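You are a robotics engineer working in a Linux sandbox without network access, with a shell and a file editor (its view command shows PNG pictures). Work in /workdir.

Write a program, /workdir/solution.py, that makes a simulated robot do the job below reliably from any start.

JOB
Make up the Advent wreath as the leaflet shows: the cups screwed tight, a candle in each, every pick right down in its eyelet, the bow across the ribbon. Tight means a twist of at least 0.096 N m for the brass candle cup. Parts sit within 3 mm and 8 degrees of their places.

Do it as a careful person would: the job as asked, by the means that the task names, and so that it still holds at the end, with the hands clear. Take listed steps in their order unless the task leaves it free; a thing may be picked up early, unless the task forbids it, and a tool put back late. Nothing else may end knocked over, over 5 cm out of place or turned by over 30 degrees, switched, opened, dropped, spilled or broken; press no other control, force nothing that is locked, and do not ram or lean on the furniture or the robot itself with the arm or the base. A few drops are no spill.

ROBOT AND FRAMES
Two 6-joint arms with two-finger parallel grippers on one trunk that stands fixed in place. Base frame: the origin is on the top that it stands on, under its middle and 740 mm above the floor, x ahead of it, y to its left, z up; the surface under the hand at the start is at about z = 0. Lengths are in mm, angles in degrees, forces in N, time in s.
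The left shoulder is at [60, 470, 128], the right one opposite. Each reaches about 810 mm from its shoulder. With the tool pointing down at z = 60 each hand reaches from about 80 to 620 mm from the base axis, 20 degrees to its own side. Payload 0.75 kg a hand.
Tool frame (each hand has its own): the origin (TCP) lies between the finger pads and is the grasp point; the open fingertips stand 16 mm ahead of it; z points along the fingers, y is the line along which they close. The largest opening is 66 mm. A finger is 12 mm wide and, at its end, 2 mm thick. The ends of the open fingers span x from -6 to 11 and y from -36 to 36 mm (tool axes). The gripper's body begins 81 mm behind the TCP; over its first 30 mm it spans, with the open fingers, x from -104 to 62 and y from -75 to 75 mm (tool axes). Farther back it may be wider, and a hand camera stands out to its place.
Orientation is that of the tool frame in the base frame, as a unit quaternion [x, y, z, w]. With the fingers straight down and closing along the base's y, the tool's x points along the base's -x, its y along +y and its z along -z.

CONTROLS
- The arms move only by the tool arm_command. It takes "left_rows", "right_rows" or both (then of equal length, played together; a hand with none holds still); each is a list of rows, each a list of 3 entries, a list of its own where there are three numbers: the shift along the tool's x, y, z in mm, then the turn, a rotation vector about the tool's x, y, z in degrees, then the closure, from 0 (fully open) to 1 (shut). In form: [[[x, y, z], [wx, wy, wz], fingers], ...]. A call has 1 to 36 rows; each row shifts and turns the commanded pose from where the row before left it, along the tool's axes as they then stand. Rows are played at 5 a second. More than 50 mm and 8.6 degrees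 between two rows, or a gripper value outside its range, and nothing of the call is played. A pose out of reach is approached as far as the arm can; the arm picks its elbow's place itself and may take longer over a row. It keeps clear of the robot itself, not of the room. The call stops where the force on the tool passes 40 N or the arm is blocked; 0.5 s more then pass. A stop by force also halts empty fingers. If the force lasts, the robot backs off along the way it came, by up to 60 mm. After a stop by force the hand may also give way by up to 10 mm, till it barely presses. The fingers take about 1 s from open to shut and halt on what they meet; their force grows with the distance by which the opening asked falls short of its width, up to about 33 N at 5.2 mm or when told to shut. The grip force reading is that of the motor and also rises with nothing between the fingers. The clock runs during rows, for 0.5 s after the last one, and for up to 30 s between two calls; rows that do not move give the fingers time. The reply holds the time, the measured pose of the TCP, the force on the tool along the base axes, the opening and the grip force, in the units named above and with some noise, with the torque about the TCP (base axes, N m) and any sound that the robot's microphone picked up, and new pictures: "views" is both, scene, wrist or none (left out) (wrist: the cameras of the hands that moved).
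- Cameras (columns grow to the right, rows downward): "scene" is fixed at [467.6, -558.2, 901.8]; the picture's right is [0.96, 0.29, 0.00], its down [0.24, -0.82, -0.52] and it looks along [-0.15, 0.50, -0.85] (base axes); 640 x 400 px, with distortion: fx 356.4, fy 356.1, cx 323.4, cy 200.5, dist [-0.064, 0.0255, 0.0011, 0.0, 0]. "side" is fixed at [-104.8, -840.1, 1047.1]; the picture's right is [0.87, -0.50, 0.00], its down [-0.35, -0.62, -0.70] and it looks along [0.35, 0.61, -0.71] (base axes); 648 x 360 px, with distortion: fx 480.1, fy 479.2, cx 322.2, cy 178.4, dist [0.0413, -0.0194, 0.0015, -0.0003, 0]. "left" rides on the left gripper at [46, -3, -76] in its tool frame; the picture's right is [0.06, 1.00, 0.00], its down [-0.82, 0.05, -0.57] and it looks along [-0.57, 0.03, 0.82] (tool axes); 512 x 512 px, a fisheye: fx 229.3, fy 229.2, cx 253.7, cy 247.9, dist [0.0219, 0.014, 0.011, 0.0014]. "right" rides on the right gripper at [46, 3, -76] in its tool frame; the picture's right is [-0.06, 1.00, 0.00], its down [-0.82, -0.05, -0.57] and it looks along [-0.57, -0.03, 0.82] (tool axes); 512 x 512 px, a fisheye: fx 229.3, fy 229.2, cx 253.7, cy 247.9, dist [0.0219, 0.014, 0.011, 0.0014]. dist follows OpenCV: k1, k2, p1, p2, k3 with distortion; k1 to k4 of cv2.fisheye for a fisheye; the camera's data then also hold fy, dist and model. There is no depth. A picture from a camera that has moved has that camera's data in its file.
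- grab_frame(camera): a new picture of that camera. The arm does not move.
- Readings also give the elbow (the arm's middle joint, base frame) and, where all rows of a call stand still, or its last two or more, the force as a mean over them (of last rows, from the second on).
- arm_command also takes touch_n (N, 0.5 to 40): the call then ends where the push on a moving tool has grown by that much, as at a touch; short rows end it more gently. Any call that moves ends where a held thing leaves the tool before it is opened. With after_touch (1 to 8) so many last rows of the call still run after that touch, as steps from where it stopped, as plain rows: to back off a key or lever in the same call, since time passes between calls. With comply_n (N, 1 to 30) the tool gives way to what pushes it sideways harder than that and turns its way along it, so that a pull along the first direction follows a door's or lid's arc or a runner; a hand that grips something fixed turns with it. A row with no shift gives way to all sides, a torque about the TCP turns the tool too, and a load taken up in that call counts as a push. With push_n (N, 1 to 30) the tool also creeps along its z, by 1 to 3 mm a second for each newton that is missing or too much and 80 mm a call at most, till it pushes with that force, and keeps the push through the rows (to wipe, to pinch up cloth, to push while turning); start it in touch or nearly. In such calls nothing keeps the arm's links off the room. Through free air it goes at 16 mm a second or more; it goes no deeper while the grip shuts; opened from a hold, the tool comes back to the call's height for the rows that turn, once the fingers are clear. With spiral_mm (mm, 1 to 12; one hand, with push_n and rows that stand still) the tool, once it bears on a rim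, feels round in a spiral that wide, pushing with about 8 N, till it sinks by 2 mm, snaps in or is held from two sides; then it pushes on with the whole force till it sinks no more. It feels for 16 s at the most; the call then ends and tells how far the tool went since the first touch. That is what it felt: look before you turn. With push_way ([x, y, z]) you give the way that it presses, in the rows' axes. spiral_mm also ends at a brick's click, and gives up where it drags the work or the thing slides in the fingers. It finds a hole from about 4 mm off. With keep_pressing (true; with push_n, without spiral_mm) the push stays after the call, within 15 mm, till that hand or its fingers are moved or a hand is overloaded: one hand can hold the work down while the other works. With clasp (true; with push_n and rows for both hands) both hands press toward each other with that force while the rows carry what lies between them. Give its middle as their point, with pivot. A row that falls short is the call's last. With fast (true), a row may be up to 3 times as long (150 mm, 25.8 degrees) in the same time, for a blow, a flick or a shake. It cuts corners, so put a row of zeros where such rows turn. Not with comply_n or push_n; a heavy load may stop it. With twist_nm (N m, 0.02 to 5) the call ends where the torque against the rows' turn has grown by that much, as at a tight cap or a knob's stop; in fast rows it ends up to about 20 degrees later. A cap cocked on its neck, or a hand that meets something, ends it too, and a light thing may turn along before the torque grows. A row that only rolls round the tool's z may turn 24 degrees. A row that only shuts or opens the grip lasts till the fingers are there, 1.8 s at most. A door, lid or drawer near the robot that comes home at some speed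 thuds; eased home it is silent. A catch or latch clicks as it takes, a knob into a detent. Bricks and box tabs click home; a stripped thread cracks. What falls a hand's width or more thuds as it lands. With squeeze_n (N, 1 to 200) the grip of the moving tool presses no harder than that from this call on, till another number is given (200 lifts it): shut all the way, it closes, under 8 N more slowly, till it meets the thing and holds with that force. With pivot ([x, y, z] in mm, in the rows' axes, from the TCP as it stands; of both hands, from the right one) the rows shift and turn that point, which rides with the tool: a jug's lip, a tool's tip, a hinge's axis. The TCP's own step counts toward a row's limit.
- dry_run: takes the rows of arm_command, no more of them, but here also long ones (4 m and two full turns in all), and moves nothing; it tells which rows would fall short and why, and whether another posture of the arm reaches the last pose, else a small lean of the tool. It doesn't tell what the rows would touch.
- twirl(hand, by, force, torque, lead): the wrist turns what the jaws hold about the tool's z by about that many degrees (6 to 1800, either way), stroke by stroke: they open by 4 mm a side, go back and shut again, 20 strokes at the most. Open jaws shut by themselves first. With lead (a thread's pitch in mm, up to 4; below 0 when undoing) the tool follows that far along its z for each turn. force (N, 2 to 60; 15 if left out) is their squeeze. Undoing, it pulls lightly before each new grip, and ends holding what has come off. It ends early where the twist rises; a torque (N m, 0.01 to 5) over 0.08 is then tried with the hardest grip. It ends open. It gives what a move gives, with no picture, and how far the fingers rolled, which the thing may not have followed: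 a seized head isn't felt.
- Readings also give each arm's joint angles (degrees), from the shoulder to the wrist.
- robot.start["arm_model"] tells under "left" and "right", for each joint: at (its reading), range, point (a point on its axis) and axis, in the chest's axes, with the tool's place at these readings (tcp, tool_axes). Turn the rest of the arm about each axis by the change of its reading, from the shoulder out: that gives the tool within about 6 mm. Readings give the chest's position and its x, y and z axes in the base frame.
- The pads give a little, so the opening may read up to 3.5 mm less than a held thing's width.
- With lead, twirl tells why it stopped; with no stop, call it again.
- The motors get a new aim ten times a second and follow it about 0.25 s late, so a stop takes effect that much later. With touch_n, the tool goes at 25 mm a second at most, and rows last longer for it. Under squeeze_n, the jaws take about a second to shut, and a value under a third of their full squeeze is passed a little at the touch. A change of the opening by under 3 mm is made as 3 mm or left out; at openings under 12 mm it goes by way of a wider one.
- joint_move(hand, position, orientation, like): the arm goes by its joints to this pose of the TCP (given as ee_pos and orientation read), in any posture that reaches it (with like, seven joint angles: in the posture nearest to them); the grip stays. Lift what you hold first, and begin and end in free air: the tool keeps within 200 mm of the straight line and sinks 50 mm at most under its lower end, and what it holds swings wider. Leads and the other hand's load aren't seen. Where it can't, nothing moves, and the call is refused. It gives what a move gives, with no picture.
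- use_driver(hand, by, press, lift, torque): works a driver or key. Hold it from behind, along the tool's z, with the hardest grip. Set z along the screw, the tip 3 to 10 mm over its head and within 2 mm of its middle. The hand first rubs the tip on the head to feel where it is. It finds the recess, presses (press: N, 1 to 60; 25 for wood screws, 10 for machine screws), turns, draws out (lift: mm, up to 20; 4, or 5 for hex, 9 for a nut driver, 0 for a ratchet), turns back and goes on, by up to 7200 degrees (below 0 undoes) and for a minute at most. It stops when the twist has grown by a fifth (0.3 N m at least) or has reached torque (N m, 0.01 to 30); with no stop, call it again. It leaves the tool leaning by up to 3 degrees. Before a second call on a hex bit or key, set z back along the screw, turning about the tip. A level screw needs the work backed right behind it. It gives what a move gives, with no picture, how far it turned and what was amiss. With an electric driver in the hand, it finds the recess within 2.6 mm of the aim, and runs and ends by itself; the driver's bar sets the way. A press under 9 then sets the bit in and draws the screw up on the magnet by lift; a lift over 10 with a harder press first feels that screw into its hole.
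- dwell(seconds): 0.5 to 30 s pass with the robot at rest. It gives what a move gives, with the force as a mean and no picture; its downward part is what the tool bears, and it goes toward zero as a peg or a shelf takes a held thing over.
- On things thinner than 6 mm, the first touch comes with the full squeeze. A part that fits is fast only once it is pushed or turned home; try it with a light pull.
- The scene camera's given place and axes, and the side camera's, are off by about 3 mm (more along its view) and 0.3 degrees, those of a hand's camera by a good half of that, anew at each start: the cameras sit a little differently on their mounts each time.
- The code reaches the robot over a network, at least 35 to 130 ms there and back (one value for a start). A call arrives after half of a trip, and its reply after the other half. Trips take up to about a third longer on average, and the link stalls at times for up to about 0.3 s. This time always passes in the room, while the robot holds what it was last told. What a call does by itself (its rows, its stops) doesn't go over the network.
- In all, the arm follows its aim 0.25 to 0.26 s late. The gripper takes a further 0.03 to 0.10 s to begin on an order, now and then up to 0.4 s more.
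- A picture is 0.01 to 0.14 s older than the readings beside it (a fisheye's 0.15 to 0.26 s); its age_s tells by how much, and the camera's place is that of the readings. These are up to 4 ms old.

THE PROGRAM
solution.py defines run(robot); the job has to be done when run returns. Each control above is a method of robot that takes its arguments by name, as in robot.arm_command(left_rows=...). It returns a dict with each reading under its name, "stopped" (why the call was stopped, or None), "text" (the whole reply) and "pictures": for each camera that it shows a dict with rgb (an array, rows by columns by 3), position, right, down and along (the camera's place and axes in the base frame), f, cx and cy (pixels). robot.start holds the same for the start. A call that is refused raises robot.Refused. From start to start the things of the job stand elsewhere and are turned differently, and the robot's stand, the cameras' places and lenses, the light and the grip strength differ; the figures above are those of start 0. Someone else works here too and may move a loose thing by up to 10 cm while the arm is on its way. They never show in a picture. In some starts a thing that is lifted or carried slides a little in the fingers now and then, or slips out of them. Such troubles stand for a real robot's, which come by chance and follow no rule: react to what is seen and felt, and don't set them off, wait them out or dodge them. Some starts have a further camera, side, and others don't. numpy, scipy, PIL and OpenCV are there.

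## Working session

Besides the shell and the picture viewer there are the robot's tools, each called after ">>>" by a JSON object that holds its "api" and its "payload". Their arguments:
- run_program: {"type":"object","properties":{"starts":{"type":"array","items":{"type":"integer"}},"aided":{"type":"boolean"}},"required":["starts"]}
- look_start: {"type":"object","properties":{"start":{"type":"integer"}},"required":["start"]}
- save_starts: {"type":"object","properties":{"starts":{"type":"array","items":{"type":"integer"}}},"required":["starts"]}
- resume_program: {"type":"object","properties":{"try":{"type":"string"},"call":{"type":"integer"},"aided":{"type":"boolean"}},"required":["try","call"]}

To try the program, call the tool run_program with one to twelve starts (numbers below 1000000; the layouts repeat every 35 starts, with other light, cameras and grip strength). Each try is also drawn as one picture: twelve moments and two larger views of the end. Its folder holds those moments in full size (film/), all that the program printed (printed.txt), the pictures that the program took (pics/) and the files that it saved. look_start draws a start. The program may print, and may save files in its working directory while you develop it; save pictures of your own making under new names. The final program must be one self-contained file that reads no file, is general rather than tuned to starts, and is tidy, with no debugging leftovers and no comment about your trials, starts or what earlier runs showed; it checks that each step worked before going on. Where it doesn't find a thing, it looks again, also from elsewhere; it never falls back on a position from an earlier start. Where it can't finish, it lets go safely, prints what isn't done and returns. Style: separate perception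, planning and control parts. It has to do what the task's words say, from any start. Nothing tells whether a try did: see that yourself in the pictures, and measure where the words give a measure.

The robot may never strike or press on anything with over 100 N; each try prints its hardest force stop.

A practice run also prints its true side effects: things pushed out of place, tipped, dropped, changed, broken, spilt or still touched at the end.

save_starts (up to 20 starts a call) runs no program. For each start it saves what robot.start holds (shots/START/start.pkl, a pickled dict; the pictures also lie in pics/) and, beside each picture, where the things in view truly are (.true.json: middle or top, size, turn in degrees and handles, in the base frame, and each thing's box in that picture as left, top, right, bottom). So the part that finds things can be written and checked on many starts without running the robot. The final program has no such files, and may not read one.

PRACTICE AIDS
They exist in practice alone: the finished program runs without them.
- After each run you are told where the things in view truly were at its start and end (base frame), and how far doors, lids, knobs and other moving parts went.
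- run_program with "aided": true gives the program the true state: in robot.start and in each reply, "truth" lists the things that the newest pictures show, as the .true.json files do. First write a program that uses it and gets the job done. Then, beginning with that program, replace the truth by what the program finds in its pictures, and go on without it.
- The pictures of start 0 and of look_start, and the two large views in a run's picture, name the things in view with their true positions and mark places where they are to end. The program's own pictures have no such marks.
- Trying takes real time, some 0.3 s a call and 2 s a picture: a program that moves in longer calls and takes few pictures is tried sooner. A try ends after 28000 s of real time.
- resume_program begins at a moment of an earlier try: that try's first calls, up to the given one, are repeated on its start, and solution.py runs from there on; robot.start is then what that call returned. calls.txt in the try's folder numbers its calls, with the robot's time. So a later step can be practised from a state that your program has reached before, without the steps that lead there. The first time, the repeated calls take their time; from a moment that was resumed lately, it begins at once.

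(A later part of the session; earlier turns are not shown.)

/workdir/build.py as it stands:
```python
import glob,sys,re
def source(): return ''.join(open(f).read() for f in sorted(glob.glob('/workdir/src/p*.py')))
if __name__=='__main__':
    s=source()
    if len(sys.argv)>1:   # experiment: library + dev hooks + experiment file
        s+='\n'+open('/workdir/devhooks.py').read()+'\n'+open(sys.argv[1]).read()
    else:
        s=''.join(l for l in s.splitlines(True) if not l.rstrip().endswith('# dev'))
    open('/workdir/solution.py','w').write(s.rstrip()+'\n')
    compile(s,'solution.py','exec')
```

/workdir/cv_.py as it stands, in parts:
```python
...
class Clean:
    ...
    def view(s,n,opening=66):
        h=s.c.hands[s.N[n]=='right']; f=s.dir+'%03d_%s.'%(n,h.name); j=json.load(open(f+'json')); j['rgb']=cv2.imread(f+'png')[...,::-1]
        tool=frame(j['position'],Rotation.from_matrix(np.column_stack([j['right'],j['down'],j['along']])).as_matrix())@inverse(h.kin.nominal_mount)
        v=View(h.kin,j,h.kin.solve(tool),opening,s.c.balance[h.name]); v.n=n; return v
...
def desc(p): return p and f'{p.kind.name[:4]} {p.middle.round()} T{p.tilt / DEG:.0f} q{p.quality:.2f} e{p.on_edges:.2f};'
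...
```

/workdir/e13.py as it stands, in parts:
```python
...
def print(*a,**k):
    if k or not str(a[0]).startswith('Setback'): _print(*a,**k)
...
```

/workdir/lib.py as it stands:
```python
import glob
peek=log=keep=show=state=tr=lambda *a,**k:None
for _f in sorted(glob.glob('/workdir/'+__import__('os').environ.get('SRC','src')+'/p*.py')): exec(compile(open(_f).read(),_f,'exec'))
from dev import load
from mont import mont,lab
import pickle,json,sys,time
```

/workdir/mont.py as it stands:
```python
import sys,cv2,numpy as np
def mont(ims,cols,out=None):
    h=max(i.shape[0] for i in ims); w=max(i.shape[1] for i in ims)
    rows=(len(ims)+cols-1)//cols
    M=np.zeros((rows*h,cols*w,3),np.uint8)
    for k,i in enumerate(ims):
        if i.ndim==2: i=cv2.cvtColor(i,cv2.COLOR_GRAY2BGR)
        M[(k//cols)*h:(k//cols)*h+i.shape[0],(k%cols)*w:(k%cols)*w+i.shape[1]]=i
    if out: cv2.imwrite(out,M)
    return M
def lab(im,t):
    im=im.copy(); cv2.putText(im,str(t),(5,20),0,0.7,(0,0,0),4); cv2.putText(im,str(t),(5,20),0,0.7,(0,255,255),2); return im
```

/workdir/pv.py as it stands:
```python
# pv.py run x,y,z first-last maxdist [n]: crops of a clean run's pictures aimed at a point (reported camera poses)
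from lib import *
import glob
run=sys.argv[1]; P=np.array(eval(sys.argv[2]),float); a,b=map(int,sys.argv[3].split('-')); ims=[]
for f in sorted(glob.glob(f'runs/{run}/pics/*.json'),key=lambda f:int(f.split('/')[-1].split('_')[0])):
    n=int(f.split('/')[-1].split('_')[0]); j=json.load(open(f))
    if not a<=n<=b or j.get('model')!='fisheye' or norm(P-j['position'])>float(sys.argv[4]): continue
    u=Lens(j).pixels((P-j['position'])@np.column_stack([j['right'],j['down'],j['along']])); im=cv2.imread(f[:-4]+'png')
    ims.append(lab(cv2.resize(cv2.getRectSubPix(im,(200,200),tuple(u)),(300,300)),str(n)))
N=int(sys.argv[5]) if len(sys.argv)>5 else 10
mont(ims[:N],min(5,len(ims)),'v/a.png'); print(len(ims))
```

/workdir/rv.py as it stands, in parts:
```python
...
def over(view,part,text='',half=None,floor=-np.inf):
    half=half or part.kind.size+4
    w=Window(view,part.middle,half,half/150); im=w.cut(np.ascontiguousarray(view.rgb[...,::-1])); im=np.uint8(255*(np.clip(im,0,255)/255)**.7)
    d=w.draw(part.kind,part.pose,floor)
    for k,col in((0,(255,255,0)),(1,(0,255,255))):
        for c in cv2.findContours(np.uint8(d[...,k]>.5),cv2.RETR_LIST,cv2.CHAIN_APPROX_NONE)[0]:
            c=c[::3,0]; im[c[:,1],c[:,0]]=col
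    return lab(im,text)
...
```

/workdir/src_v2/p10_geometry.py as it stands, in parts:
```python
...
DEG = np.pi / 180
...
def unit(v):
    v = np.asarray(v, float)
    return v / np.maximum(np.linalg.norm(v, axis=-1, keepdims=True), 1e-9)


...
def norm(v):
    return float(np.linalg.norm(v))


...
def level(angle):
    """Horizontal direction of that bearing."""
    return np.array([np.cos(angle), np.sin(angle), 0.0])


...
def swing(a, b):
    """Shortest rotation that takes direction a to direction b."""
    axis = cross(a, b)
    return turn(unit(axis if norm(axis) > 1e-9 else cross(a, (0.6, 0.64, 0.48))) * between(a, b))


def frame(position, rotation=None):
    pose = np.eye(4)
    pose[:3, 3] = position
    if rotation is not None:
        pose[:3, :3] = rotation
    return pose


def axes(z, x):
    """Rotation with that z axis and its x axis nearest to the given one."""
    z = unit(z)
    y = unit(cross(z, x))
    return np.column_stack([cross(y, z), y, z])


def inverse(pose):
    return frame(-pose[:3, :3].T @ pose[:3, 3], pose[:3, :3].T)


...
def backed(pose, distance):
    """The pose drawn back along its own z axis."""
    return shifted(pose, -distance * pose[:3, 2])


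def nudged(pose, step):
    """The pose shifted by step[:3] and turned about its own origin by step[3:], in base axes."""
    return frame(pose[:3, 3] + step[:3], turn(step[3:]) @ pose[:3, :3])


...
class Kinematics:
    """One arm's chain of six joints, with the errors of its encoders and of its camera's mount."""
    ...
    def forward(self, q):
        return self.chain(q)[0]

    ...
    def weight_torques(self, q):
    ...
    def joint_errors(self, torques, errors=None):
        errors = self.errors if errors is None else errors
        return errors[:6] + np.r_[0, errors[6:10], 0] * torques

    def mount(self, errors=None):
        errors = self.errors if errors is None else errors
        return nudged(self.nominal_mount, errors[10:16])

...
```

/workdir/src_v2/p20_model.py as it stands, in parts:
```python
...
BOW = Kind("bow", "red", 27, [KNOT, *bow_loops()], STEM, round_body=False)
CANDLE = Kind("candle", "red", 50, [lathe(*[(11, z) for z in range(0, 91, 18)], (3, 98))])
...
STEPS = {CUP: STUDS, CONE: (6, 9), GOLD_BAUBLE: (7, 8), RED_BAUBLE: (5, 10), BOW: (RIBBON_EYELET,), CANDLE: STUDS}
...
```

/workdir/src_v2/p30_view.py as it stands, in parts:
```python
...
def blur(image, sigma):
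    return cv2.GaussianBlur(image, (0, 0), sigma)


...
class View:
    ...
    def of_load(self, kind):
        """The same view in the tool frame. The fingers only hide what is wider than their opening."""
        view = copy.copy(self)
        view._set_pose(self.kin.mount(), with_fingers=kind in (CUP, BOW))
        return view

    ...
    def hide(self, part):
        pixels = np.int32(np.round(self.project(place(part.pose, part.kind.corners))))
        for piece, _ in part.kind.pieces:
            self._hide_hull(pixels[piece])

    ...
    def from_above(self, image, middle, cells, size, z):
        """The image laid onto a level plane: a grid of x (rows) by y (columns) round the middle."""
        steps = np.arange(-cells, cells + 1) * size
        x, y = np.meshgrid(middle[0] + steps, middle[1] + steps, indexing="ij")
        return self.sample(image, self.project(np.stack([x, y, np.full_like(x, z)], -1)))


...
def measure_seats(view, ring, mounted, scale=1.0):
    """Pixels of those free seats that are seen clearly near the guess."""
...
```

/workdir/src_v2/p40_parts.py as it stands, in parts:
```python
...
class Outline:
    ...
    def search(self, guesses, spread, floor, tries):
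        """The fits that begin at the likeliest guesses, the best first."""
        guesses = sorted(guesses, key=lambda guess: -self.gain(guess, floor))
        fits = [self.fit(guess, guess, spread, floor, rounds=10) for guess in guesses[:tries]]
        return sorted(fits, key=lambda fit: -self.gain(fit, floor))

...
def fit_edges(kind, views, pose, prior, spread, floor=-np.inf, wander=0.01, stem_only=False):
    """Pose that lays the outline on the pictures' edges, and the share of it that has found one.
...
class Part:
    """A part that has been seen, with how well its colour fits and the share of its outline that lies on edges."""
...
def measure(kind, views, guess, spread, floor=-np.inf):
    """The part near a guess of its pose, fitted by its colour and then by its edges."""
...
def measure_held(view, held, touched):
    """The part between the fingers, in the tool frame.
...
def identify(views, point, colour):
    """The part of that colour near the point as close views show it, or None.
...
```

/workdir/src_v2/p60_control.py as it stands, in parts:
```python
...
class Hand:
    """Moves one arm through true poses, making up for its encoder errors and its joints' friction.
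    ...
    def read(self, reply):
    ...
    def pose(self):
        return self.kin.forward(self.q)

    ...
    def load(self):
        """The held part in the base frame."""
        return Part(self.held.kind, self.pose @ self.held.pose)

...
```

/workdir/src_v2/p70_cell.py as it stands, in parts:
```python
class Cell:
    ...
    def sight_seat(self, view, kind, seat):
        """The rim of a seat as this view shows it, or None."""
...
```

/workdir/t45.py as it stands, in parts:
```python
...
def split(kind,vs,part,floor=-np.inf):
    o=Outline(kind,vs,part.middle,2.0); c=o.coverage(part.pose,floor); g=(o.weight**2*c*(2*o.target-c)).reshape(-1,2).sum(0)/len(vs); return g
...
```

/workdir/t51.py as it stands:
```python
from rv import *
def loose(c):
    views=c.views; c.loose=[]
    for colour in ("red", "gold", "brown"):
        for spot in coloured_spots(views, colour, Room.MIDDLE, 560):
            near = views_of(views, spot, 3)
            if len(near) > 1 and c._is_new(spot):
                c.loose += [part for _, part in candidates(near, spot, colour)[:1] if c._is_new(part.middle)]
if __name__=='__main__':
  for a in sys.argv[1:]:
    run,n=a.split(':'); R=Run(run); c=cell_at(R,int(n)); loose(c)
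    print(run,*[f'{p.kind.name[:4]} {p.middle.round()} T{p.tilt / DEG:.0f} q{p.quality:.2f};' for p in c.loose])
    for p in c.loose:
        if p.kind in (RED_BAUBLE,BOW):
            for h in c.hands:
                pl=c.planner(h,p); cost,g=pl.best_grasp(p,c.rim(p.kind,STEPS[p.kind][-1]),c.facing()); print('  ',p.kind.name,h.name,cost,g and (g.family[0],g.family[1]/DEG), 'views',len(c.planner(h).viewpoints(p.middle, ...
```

View /workdir/v/b.png

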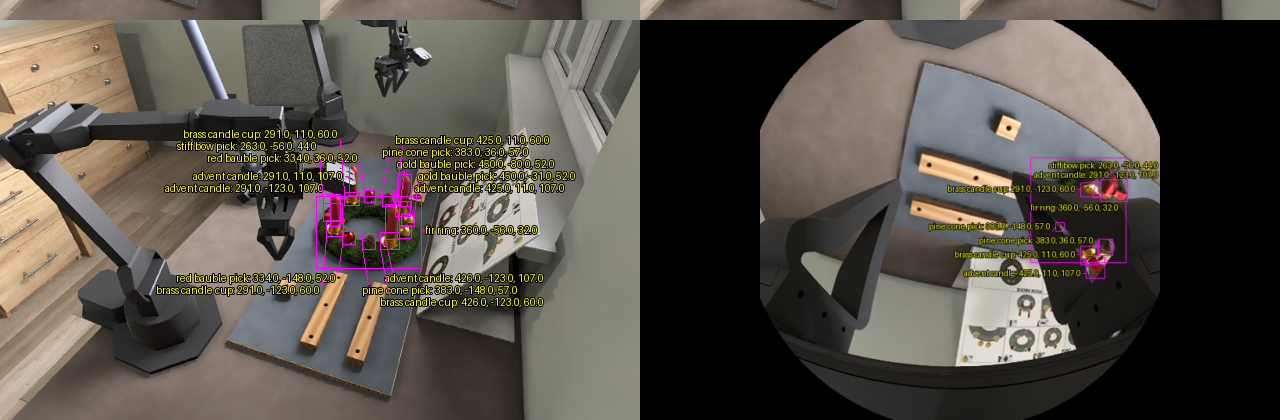

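```bash
cd /workdir && ls runs/033_start181/pics | sort -n | awk -F_ '$1>1165 && $1<1420' | grep png | sed 's/.png//; s/_left/l/; s/_right/r/' | tr '\n' ' '; python pv.py 033_start181 184,-263,14 1165-1420 150 10
```

```text
1178l 1180l 1182l 1186r 1188r 1191r 1194r 1211l 1213l 1215l 1217l 1219l 1222l 1224l 1226l 1229r 1231r 1233r 1235r 1237r 1239r 1241r 1244r 1246r 1249r 1252r 1269l 1271l 1273l 1275l 1277l 1279l 1281l 1283l 1286r 1288r 1290r 1292r 1294r 1296r 1298r 1301r 1303r 1306r 1309r 1327l 1329l 1331l 1333l 1335l 1337l 1339l 1341l 1344r 1346r 1348r 1350r 1352r 1354r 1356r 1359r 1361r 1364r 1368r 1380l 1392l 1394l 1415l 1419r 8
```

View /workdir/v/a.png

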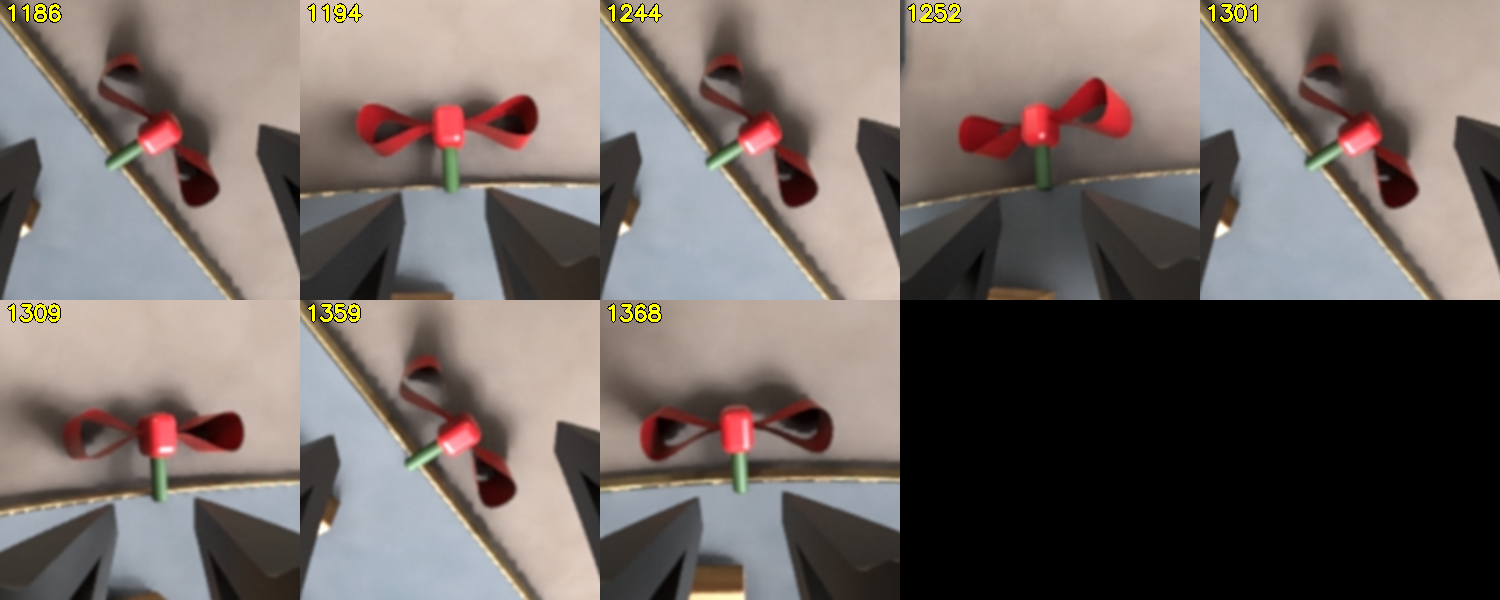

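>>> {"api": "save_starts", "payload": {"starts": [181,205]}}

```text
shots/181: start.pkl, pics/000_scene.true.json, pics/000_right.true.json, pics/000_left.true.json, pics/000_side.true.json
shots/205: start.pkl, pics/000_scene.true.json, pics/000_right.true.json, pics/000_left.true.json, pics/000_side.true.json
```

```bash
cd /workdir && ls runs/033_start205/pics | sort -n | awk -F_ '$1>1130 && $1<1400' | grep png | sed 's/.png//; s/_left/l/; s/_right/r/' | tr '\n' ' '; cat > t66.py <<'EOF'
import glob,cv2,sys
from mont import *
F={int(f.split('/')[-1].split('_')[0]):f for f in glob.glob('runs/033_start205/pics/*.png')}
ns=[n for n in sorted(F) if 1195<n<1860]; ns=ns[:10]+ns[10:46:9]+ns[-14:-10]
mont([lab(cv2.resize(cv2.imread(F[n])[130:370,136:376],(220,220),interpolation=cv2.INTER_AREA),str(n)) for n in ns[:18]],6,'v/a.png')
EOF
python t66.py
```

```text
1154l 1156l 1158l 1162r 1164r 1167r 1170r 1180r 1182r 1209r 1211r 1245r 1247r 1272r 1274r 1303r 1305r 1331r 1333r 1365r 1367r 1398r 
```

View /workdir/v/a.png

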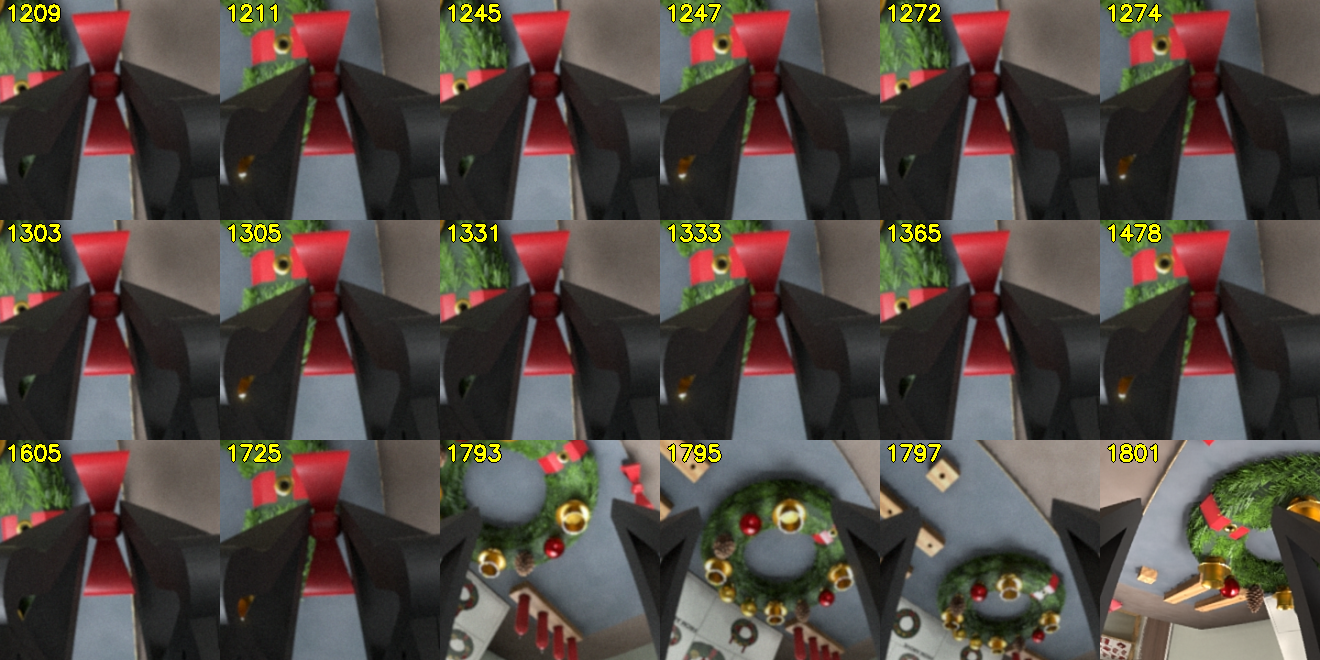

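```bash
cd /workdir && cat > t67.py <<'EOF'
from cv_ import *
C=Clean('033_start205'); c=C.c
print([ (t['centre'],t['yaw'],t['tilt']) for t in json.load(open('shots/205/pics/000_scene.true.json')) if 'bow' in t['name']] if isinstance(json.load(open('shots/205/pics/000_scene.true.json')),list) else '')
V=[C.view(n) for n in (1162,1164,1167)]
p=identify(V,np.array([166.,-343,18]),'red'); print(desc(p),p.pose[:3,2],p.pose[:3,0])
v=C.view(1170,33); s=measure(p.kind,[v],p.pose,np.r_[2,2,2,np.full(3,.8*DEG)]); tool=v.pose@inverse(v.kin.mount()); rel=inverse(backed(tool,-45))@s.pose
np.set_printoptions(precision=2); print(desc(s),tool[:3,2],rel[:3,3],rel[:3,2])
held=Part(BOW,frame(rel[:3,3]*(1,0,1),swing(rel[:3,2],rel[:3,2]*(1,0,1))@rel[:3,:3])); ims=[over(w,p,str(w.n)) for w in V]+[over(v,s,'1170')]
for n in (1180,1209,1245,1272,1303,1331,1365,1398,1605):
    w=C.view(n,14); held=measure_held(w,held,n>1180); print(n,held.middle,held.tip,held.pose[:3,0],['%.2f'%o[0].on_edges for o in measure_held.options],measure_held.options[1][0].tip)
    if n in (1180,1605): ims.append(over(w.of_load(BOW),held,str(n)))
mont([cv2.resize(i,(250,250)) for i in ims],6,'v/a.png')
EOF
timeout 550 python t67.py 2>&1 | cut -c1-200
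```

```text
bow [ 169. -343.   26.] T1 q0.91 e0.40; [ 0. -0.  1.] [ 0.9  0.3 -0. ]
bow [ 169. -343.   29.] T1 q0.95 e0.43; [-0.35 -0.11 -0.93] [ 1.71 -0.67  9.11] [ 0.36  0.01 -0.93]
1180 [0.22 0.46 7.82] [-12.32  -0.48  31.71] [-0.89  0.01 -0.46] ['0.48', '0.60', '0.62'] [-12.32  -0.48  31.71]
1209 [0.2  0.46 7.89] [-12.23  -0.48  31.84] [-0.89  0.01 -0.46] ['0.61', '0.63', '0.62'] [-12.19   0.18  31.91]
1245 [0.2  0.43 7.85] [-12.2   -0.49  31.82] [-0.89  0.01 -0.46] ['0.62', '0.64', '0.59'] [-12.22   0.11  31.83]
1272 [0.18 0.43 7.84] [-12.17  -0.47  31.84] [-0.89  0.01 -0.46] ['0.61', '0.64', '0.57'] [-12.19   0.18  31.87]
1303 [0.19 0.42 7.83] [-12.18  -0.46  31.82] [-0.89  0.01 -0.46] ['0.63', '0.64', '0.58'] [-12.23   0.11  31.8 ]
1331 [0.18 0.43 7.83] [-12.16  -0.43  31.83] [-0.89  0.01 -0.46] ['0.60', '0.63', '0.55'] [-12.19   0.3   31.85]
1365 [0.19 0.46 7.81] [-12.17  -0.4   31.81] [-0.89  0.01 -0.46] ['0.63', '0.64', '0.58'] [-12.2    0.12  31.8 ]
1398 [0.2  0.45 7.8 ] [-12.17  -0.39  31.78] [-0.89  0.01 -0.46] ['0.63', '0.64', '0.58'] [-12.19   0.15  31.76]
1605 [0.19 0.44 7.77] [-12.21  -0.39  31.74] [-0.89  0.01 -0.46] ['0.62', '0.63', '0.57'] [-12.22   0.09  31.71]
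```

View /workdir/v/a.png

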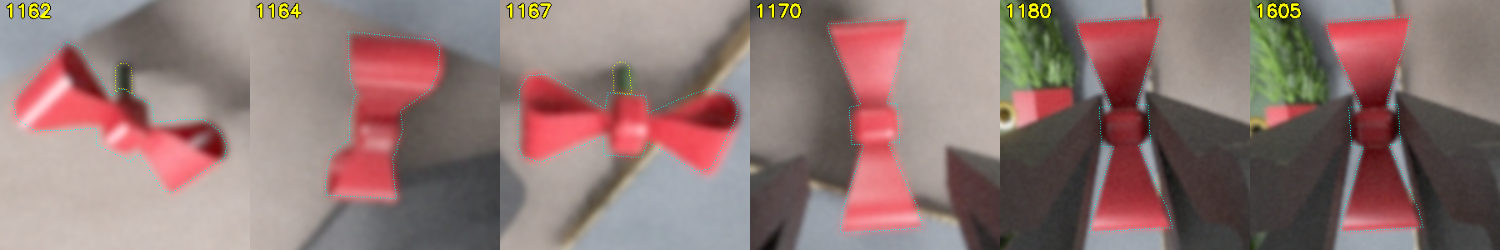

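```bash
cd /workdir && awk '$1>=1100 && $1<=1225 {if(p) printf "%s%.1f ", ($2-p>1.05? " " $1 ":" : ""), $2-p; p=$2}' runs/033_start205/calls.txt
```

```text
 1101:7.9  1102:2.4 0.8  1104:2.8  1105:4.5 0.8  1107:1.3  1108:1.2  1109:1.3  1110:1.2  1111:1.3  1112:1.6  1113:2.0  1114:1.4  1115:3.3 0.9  1117:2.3 0.9  1119:3.1  1120:1.4 0.8 0.8 0.9 0.8 0.8 0.8  1127:1.7  1128:1.6  1129:1.4 0.8 1.0 0.8 0.8  1134:1.7  1135:1.6  1136:1.4 0.8 0.9 0.8 0.8 0.8  1142:1.6  1143:1.5 0.9  1145:2.1 0.8  1147:2.7  1148:1.4 0.8 0.9 0.8 0.8 0.8 0.9 0.8 0.8 0.9 0.8 0.8 0.8 0.9  1162:1.6  1163:1.6  1164:1.4 0.9 0.8 0.8 0.8 0.9 0.8  1171:1.6  1172:1.6  1173:1.5 0.8 0.9 0.9 0.9  1178:1.6  1179:1.5 0.8  1181:2.2 0.8  1183:2.7  1184:1.4 0.8 1.0 0.9 0.8 0.8 0.8 0.9  1192:1.6  1193:1.6  1194:1.4  1195:1.1 0.8 0.8  1198:1.6  1199:1.3  1200:1.4 0.8 1.0 0.8 0.8  1205:1.6  1206:1.5 0.8  1208:2.2 0.9  1210:2.6  1211:1.5 0.8 0.8 0.8 0.9 0.8  1217:1.6  1218:1.6  1219:1.5 0.8 0.8 0.8  1223:1.7  1224:1.4  1225:1.4 
```

```bash
cd /workdir && cat > e15.py <<'EOF'
def run(robot):
    h=Hand.__new__(Hand); h.robot,h.name=robot,'right'; h.kin=Kinematics(pickle.load(open('/workdir/shots/205/start.pkl','rb')),'right'); h.read(robot.start)
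    def rep(t):
        T=robot.grab_frame(camera='right')['truth']; print(t,np.array(h.reply['right_ee_pos']),h.force,h.reading/DEG,*[(x['centre'],x['tilt']) for x in T if x['name'][:3] in ('sti',)+('fir',)*(t==0)])
    rep(0)
    for d in (4,4,2.5,2.5,1.5,1.5,1.5,1.5,1.5,1.5):
        s=Rotation.from_quat(h.reply['right_orientation']).inv().apply([0,0,-d]); h.read(robot.arm_command(right_rows=[[s.tolist(),[0,0,0],1]])); rep(d)
EOF
python build.py e15.py
```

```text
(no output)
```

>>> {"api": "resume_program", "payload": {"try": "033_start205", "call": 1129, "aided": true}}

```text
start 205: the program ran to its end; ended at 1860 s after 21 calls; force stops 0; side effects: aw bow is still touched; picture: runs/035_start205/film.png
truly, at the start (base frame, mm): fir ring middle [370.0, -59.0, 32.0], turned -89.0 degrees; advent candle middle [450.0, 122.0, 63.0], turned -89.0 degrees; advent candle middle [449.0, 182.0, 63.0], turned -89.0 degrees; advent candle middle [448.0, 242.0, 63.0], turned -89.0 degrees; advent candle middle [447.0, 302.0, 63.0], turned -89.0 degrees; red bauble pick middle [436.0, -248.0, 40.0], turned -89.0 degrees; pine cone pick middle [437.0, -328.0, 45.0], turned -89.0 degrees; gold bauble pick middle [437.0, -433.0, 38.0], turned -57.0 degrees; gold bauble pick middle [301.0, -236.0, 38.0], turned 118.0 degrees; red bauble pick middle [347.0, -329.0, 40.0], turned -89.0 degrees; pine cone pick middle [348.0, -409.0, 45.0], turned -89.0 degrees; stiff bow pick middle [166.0, -343.0, 18.0], turned -161.0 degrees; brass candle cup middle [354.0, 141.0, 28.0], turned -89.0 degrees; brass candle cup middle [380.0, 216.0, 28.0], turned -155.0 degrees; brass candle cup middle [198.0, 170.0, 28.0], turned -113.0 degrees; brass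 candle cup middle [254.0, 311.0, 28.0], turned 56.0 degrees
truly, at the end (base frame, mm): fir ring middle [362.0, -54.0, 32.0], turned -91.0 degrees; advent candle middle [450.0, 122.0, 63.0], turned -89.0 degrees; advent candle middle [449.0, 182.0, 63.0], turned -89.0 degrees; advent candle middle [448.0, 242.0, 63.0], turned -89.0 degrees; advent candle middle [447.0, 302.0, 63.0], turned -89.0 degrees; red bauble pick middle [334.0, -145.0, 52.0], turned -60.0 degrees; pine cone pick middle [383.0, -146.0, 57.0], turned -62.0 degrees; gold bauble pick middle [452.0, -31.0, 52.0], turned -14.0 degrees; gold bauble pick middle [451.0, -80.0, 52.0], turned 136.0 degrees; red bauble pick middle [337.0, 38.0, 52.0], turned -107.0 degrees; pine cone pick middle [386.0, 37.0, 57.0], turned -89.0 degrees; stiff bow pick middle [262.0, -51.0, 62.0], turned -91.0 degrees; brass candle cup middle [291.0, -120.0, 60.0], turned -141.0 degrees; brass candle cup middle [426.0, -122.0, 60.0], turned 139.0 degrees; brass candle cup middle [428.0, 12.0, 60.0], turned -144.0 degrees; brass candle cup middle [294.0, 14.0, 60.0], turned 13.0 degrees
0 [262.5 -49.3  92.5] [0.7 0.1 1.2] [ 67.5  46.6  47.8  -8.3 113.1 -25.2] ([362.0, -54.0, 32.0], 0) ([260.0, -50.0, 72.0], 7)
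4 [262.9 -49.5  89.2] [1.  0.  0.9] [ 67.5  46.6  48.4  -8.3 112.4 -25.2] ([261.0, -51.0, 69.0], 7)
4 [263.3 -50.5  84.6] [0.5 1.2 1.2] [ 67.4  46.7  49.2  -8.3 111.7 -25.2] ([261.0, -52.0, 64.0], 7)
2.5 [263.3 -50.   82.4] [-0.8  0.3  3.2] [ 67.5  46.8  49.4  -8.3 111.3 -25.2] ([261.0, -51.0, 62.0], 7)
2.5 [263.3 -50.   82.4] [1.1 1.5 6.8] [ 67.5  46.8  49.4  -8.3 111.3 -25.2] ([261.0, -51.0, 62.0], 7)
1.5 [263.3 -50.   82.4] [ 0.8  2.6 10.4] [ 67.5  46.8  49.4  -8.3 111.3 -25.2] ([261.0, -51.0, 62.0], 7)
1.5 [263.4 -50.   82.3] [ 1.3  4.4 13.2] [ 67.4  46.8  49.4  -8.3 111.2 -25.1] ([261.0, -51.0, 62.0], 7)
1.5 [263.5 -49.9  82.3] [ 0.9  3.3 14.1] [ 67.5  46.8  49.5  -8.3 111.1 -25.1] ([261.0, -51.0, 62.0], 7)
1.5 [263.6 -49.9  82.3] [ 1.1  3.7 15.1] [ 67.5  46.7  49.6  -8.3 111.  -25.1] ([262.0, -51.0, 62.0], 7)
1.5 [263.8 -49.9  82.2] [ 0.3  2.2 16.6] [ 67.5  46.6  49.7  -8.4 110.9 -25.1] ([262.0, -51.0, 62.0], 6)
1.5 [263.9 -49.9  82. ] [ 0.7  3.2 16.7] [ 67.5  46.4  50.1  -8.4 110.5 -25. ] ([262.0, -51.0, 62.0], 6)
```

```bash
cd /workdir && cp solution_v2.py solution.py
```

```text
(no output)
```

```bash
cd /workdir && cat > t68.py <<'EOF'
from cv_ import *
C=Clean('033_start205'); c=C.c; k=c.hands[1].kin; np.set_printoptions(precision=2)
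c.mounted=[(kk,s) for kk,ss in STEPS.items() for s in ss if kk not in (BOW,CANDLE)]
print('ring0',c.ring/(1,1,DEG)); c.ring=c.ring+(-8,5,-2*DEG)
x=unit(np.array([-.89,.01,-.46])); z=unit(np.array([.22,.46,7.82])-[-12.32,-.48,31.71]); held=Part(BOW,frame([.22,.46,7.82],axes(z,x)))
ims=[]
for n in (1182,1211,1247):
    v=C.view(n,14); tool=v.pose@inverse(k.mount()); v.hide(Part(BOW,tool@held.pose)); rim=c.sight_seat(v,BOW,4); print(n,rim,c.ring/(1,1,DEG),list(measure_seats(v,c.ring,c.mounted)),unit(rim-v.pose[:3,3]))
    if n==1182: rim0=rim; im=np.uint8(v.from_above(v.rgb,rim,120,.15,45).clip(0,255))[...,::-1].copy(); cv2.circle(im,(120,120),54,(0,255,255)); ims.append(im)
r=np.array([67.5,46.8,49.4,-8.3,111.3,-25.2])*DEG; T=k.forward(r+k.joint_errors(k.weight_torques(r))); L=Part(BOW,T@held.pose)
print('centre-rim',L.tip+18*L.pose[:3,2]-rim0,'tip-rim',L.tip-rim0,'axis',L.pose[:3,2],'tool y',T[:3,1],'z',T[:3,2]); print('errors',k.errors[:10]/DEG,k.errors[10:13],k.errors[13:]/DEG); print(c.hands[0].kin.errors[10:13])
w=C.view(1180,14).of_load(BOW)
for a in (-10,-5,0,5,10):
    g=nudged(held.pose,np.r_[0,0,0,x*a*DEG]); p,s=fit_edges(BOW,[w],g,g,np.r_[3,3,3,.1*DEG,3*DEG,.1*DEG]); print(a,round(s,2),p[:3,3],Part(BOW,p).tip)
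for a in (-12,-8,-4,0,4,8):
    g=nudged(held.pose,np.r_[0,0,0,Y*a*DEG]); p,s=fit_edges(BOW,[w],g,g,np.r_[3,3,3,.1*DEG,.05*DEG,.1*DEG]); print('pitch',a,round(s,2),p[:3,3],Part(BOW,p).tip)
EOF
timeout 550 python t68.py 2>&1 | cut -c1-200
```

```text
ring0 [368.81 -57.23 181.35]
1182 [266.04 -50.62  42.5 ] [361.03 -51.77 179.31] [4] [ 0.26 -0.19 -0.95]
1211 [265.95 -50.85  42.5 ] [360.95 -51.97 179.33] [4] [ 0.2  -0.18 -0.96]
1247 [266.1  -51.36  42.5 ] [361.1  -52.4  179.37] [4] [ 0.2  -0.19 -0.96]
centre-rim [-4.4   0.96 22.94] tip-rim [-4.26  1.    4.95] axis [-0.01 -0.    1.  ] tool y [-1.    0.01  0.03] z [-0.03 -0.46 -0.89]
errors [ 0.57 -0.27  0.37 -0.68 -1.45  2.32  0.    0.01 -0.03  0.  ] [ 0.76  1.16 -1.16] [-0.13 -0.1   0.  ]
[-0.71  1.02 -2.11]
-10 0.33 [0.38 0.14 8.07] [-12.34  -5.45  31.22]
-5 0.51 [0.21 0.23 8.  ] [-12.27  -3.04  31.72]
0 0.59 [0.25 0.52 7.81] [-12.35  -0.42  31.67]
5 0.5 [0.39 0.78 7.81] [-12.47   2.17  31.51]
10 0.33 [0.46 1.1  7.83] [-12.4    4.84  31.27]
pitch -12 0.49 [ 1.79 -0.51  8.54] [-15.44  -1.44  29.3 ]
pitch -8 0.44 [1.04 0.87 8.64] [-14.7   -0.07  30.56]
pitch -4 0.45 [0.59 0.56 8.14] [-13.58  -0.38  31.1 ]
pitch 0 0.59 [0.23 0.53 7.8 ] [-12.31  -0.41  31.69]
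pitch 4 0.48 [-0.35  0.5   7.84] [-11.2   -0.44  32.55]
pitch 8 0.53 [-0.9   0.09  7.57] [-10.    -0.85  32.97]
```

```bash
cd /workdir && cat > t69.py <<'EOF'
from lib import *
import re,collections
np.set_printoptions(precision=1,suppress=True,linewidth=200)
N=collections.defaultdict(list); mid=[]; H=[]
for f in sorted(glob.glob('runs/02[3-8]*/dev.txt')):
    kind=None; M=[]
    for l in open(f):
        if '=====' in l or 'TROUBLE' in l or 'handover' in l: kind=l.split('=====')[1].split()[0] if '=====' in l else kind; M=[]
        m=re.search(r'poke \d \[(.*?)\]',l)
        if m and kind!='cup':
            z=float(m[1].split()[2])
            if z<-7: N[kind].append(len(M)+1); M=[]
            else:
                H.append(z)
                if z<-2.5: mid.append((f[5:17],l.split()[0],kind,z,len(M) and round(float(np.median(M)),1)))
                M.append(z)
for k,v in N.items(): print(k,len(v),np.percentile(v,[50,90]),sorted(v)[-5:])
print(np.percentile(H,[1,10,50,90,99]),mid)
def make(grow,decay):
  steps = np.arange(-8, 8.1, 0.25); grid = np.stack(np.meshgrid(steps, steps, indexing="ij"), -1)
  def f(misses):
    s=1+len(misses)*grow
    chance = (1 + ((grid[...,0] / 1.3/s) ** 2 + (grid[...,1] / 0.9/s) ** 2) / 3) ** -2.5
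    for age, miss in enumerate(reversed(misses)): chance *= 1 - 0.9 * decay ** age * miss
    return grid.reshape(-1, 2)[blur(chance, 2.5).argmax()]
  f.k=lambda p:np.exp(-(((grid-p)**2).sum(2)/1.15**2)**2)
  return f
for grow,decay in ((0,.95),(0,.99),(.03,.98),(.06,.97),(.06,.99),(.12,.98)):
    f=make(grow,decay); rng=np.random.default_rng(0); out=[]
    for b in (1,2,3,4,5):
        n=[]
        for t in range(60):
            bias=b*level(rng.uniform(0,6.3))[:2]; M=[]
            for i in range(60):
                if i%3==0: hole=bias+rng.normal(0,.5,2)
                p=f(M)+rng.normal(0,.5,2)
                if norm(p+rng.normal(0,.25,2)-hole)<1.0: break
                M.append(f.k(p))
            n.append(len(M)+1)
        out.append('%d: %.0f/%.0f%%'%(b,np.mean(n),100*np.mean(np.array(n)>60)))
    print(grow,decay,*out)
EOF
timeout 570 python t69.py | cut -c1-900
```

```text
gold 47 [1. 5.] [5, 6, 8, 9, 10]
candle 84 [1.  1.7] [2, 2, 3, 3, 4]
pine 50 [1.  3.1] [4, 4, 5, 5, 6]
bow 22 [1.  2.9] [1, 2, 3, 3, 5]
red 44 [2. 6.] [6, 6, 8, 9, 12]
[-3.5 -2.2 -0.3  1.5  2.1] [('024_start70/', '949', 'pine', -3.0, 0), ('024_start70/', '966', 'pine', -2.9, -3.0), ('024_start70/', '978', 'pine', -2.7, -3.0), ('024_start70/', '995', 'pine', -2.7, -2.9), ('024_start70/', '1013', 'pine', -3.2, -2.8), ('024_start70/', '1029', 'pine', -2.6, -2.9), ('024_start70/', '1048', 'pine', -3.9, -2.8), ('024_start70/', '1155', 'pine', -3.1, -2.6), ('024_start70/', '1546', 'pine', -2.6, 0), ('024_start70/', '1563', 'pine', -2.6, -2.6), ('024_start92/', '873', 'pine', -2.6, -0.6), ('024_start93/', '1149', 'red', -3.6, 1.6), ('024_start93/', '1164', 'red', -4.4, 0.9), ('025_start116', '1093', 'gold', -2.9, -2.4)]
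0 0.95 1: 4/0% 2: 9/0% 3: 27/12% 4: 47/55% 5: 60/93%
0 0.99 1: 4/0% 2: 10/0% 3: 21/5% 4: 37/17% 5: 52/55%
0.03 0.98 1: 6/0% 2: 12/7% 3: 18/0% 4: 35/27% 5: 47/35%
0.06 0.97 1: 4/0% 2: 10/2% 3: 21/12% 4: 32/22% 5: 46/43%
0.06 0.99 1: 6/3% 2: 14/10% 3: 18/5% 4: 29/13% 5: 39/23%
0.12 0.98 1: 7/3% 2: 15/12% 3: 23/18% 4: 33/27% 5: 40/27%
```

```bash
cd /workdir && cmp solution.py solution_v2.py && echo same && diff -r src src_v2 && echo srcsame; wc solution.py; python -m pyflakes solution.py 2>/dev/null; grep -n "open(\|truth\|pickle\|import " solution.py
```

```text
same
srcsame
  2143  13034 106380 solution.py
5:import copy
6:import functools
7:import heapq
8:import itertools
10:import cv2
11:import numpy as np
12:from scipy.optimize import least_squares
13:from scipy.spatial.distance import cdist
14:from scipy.spatial.transform import Rotation
```

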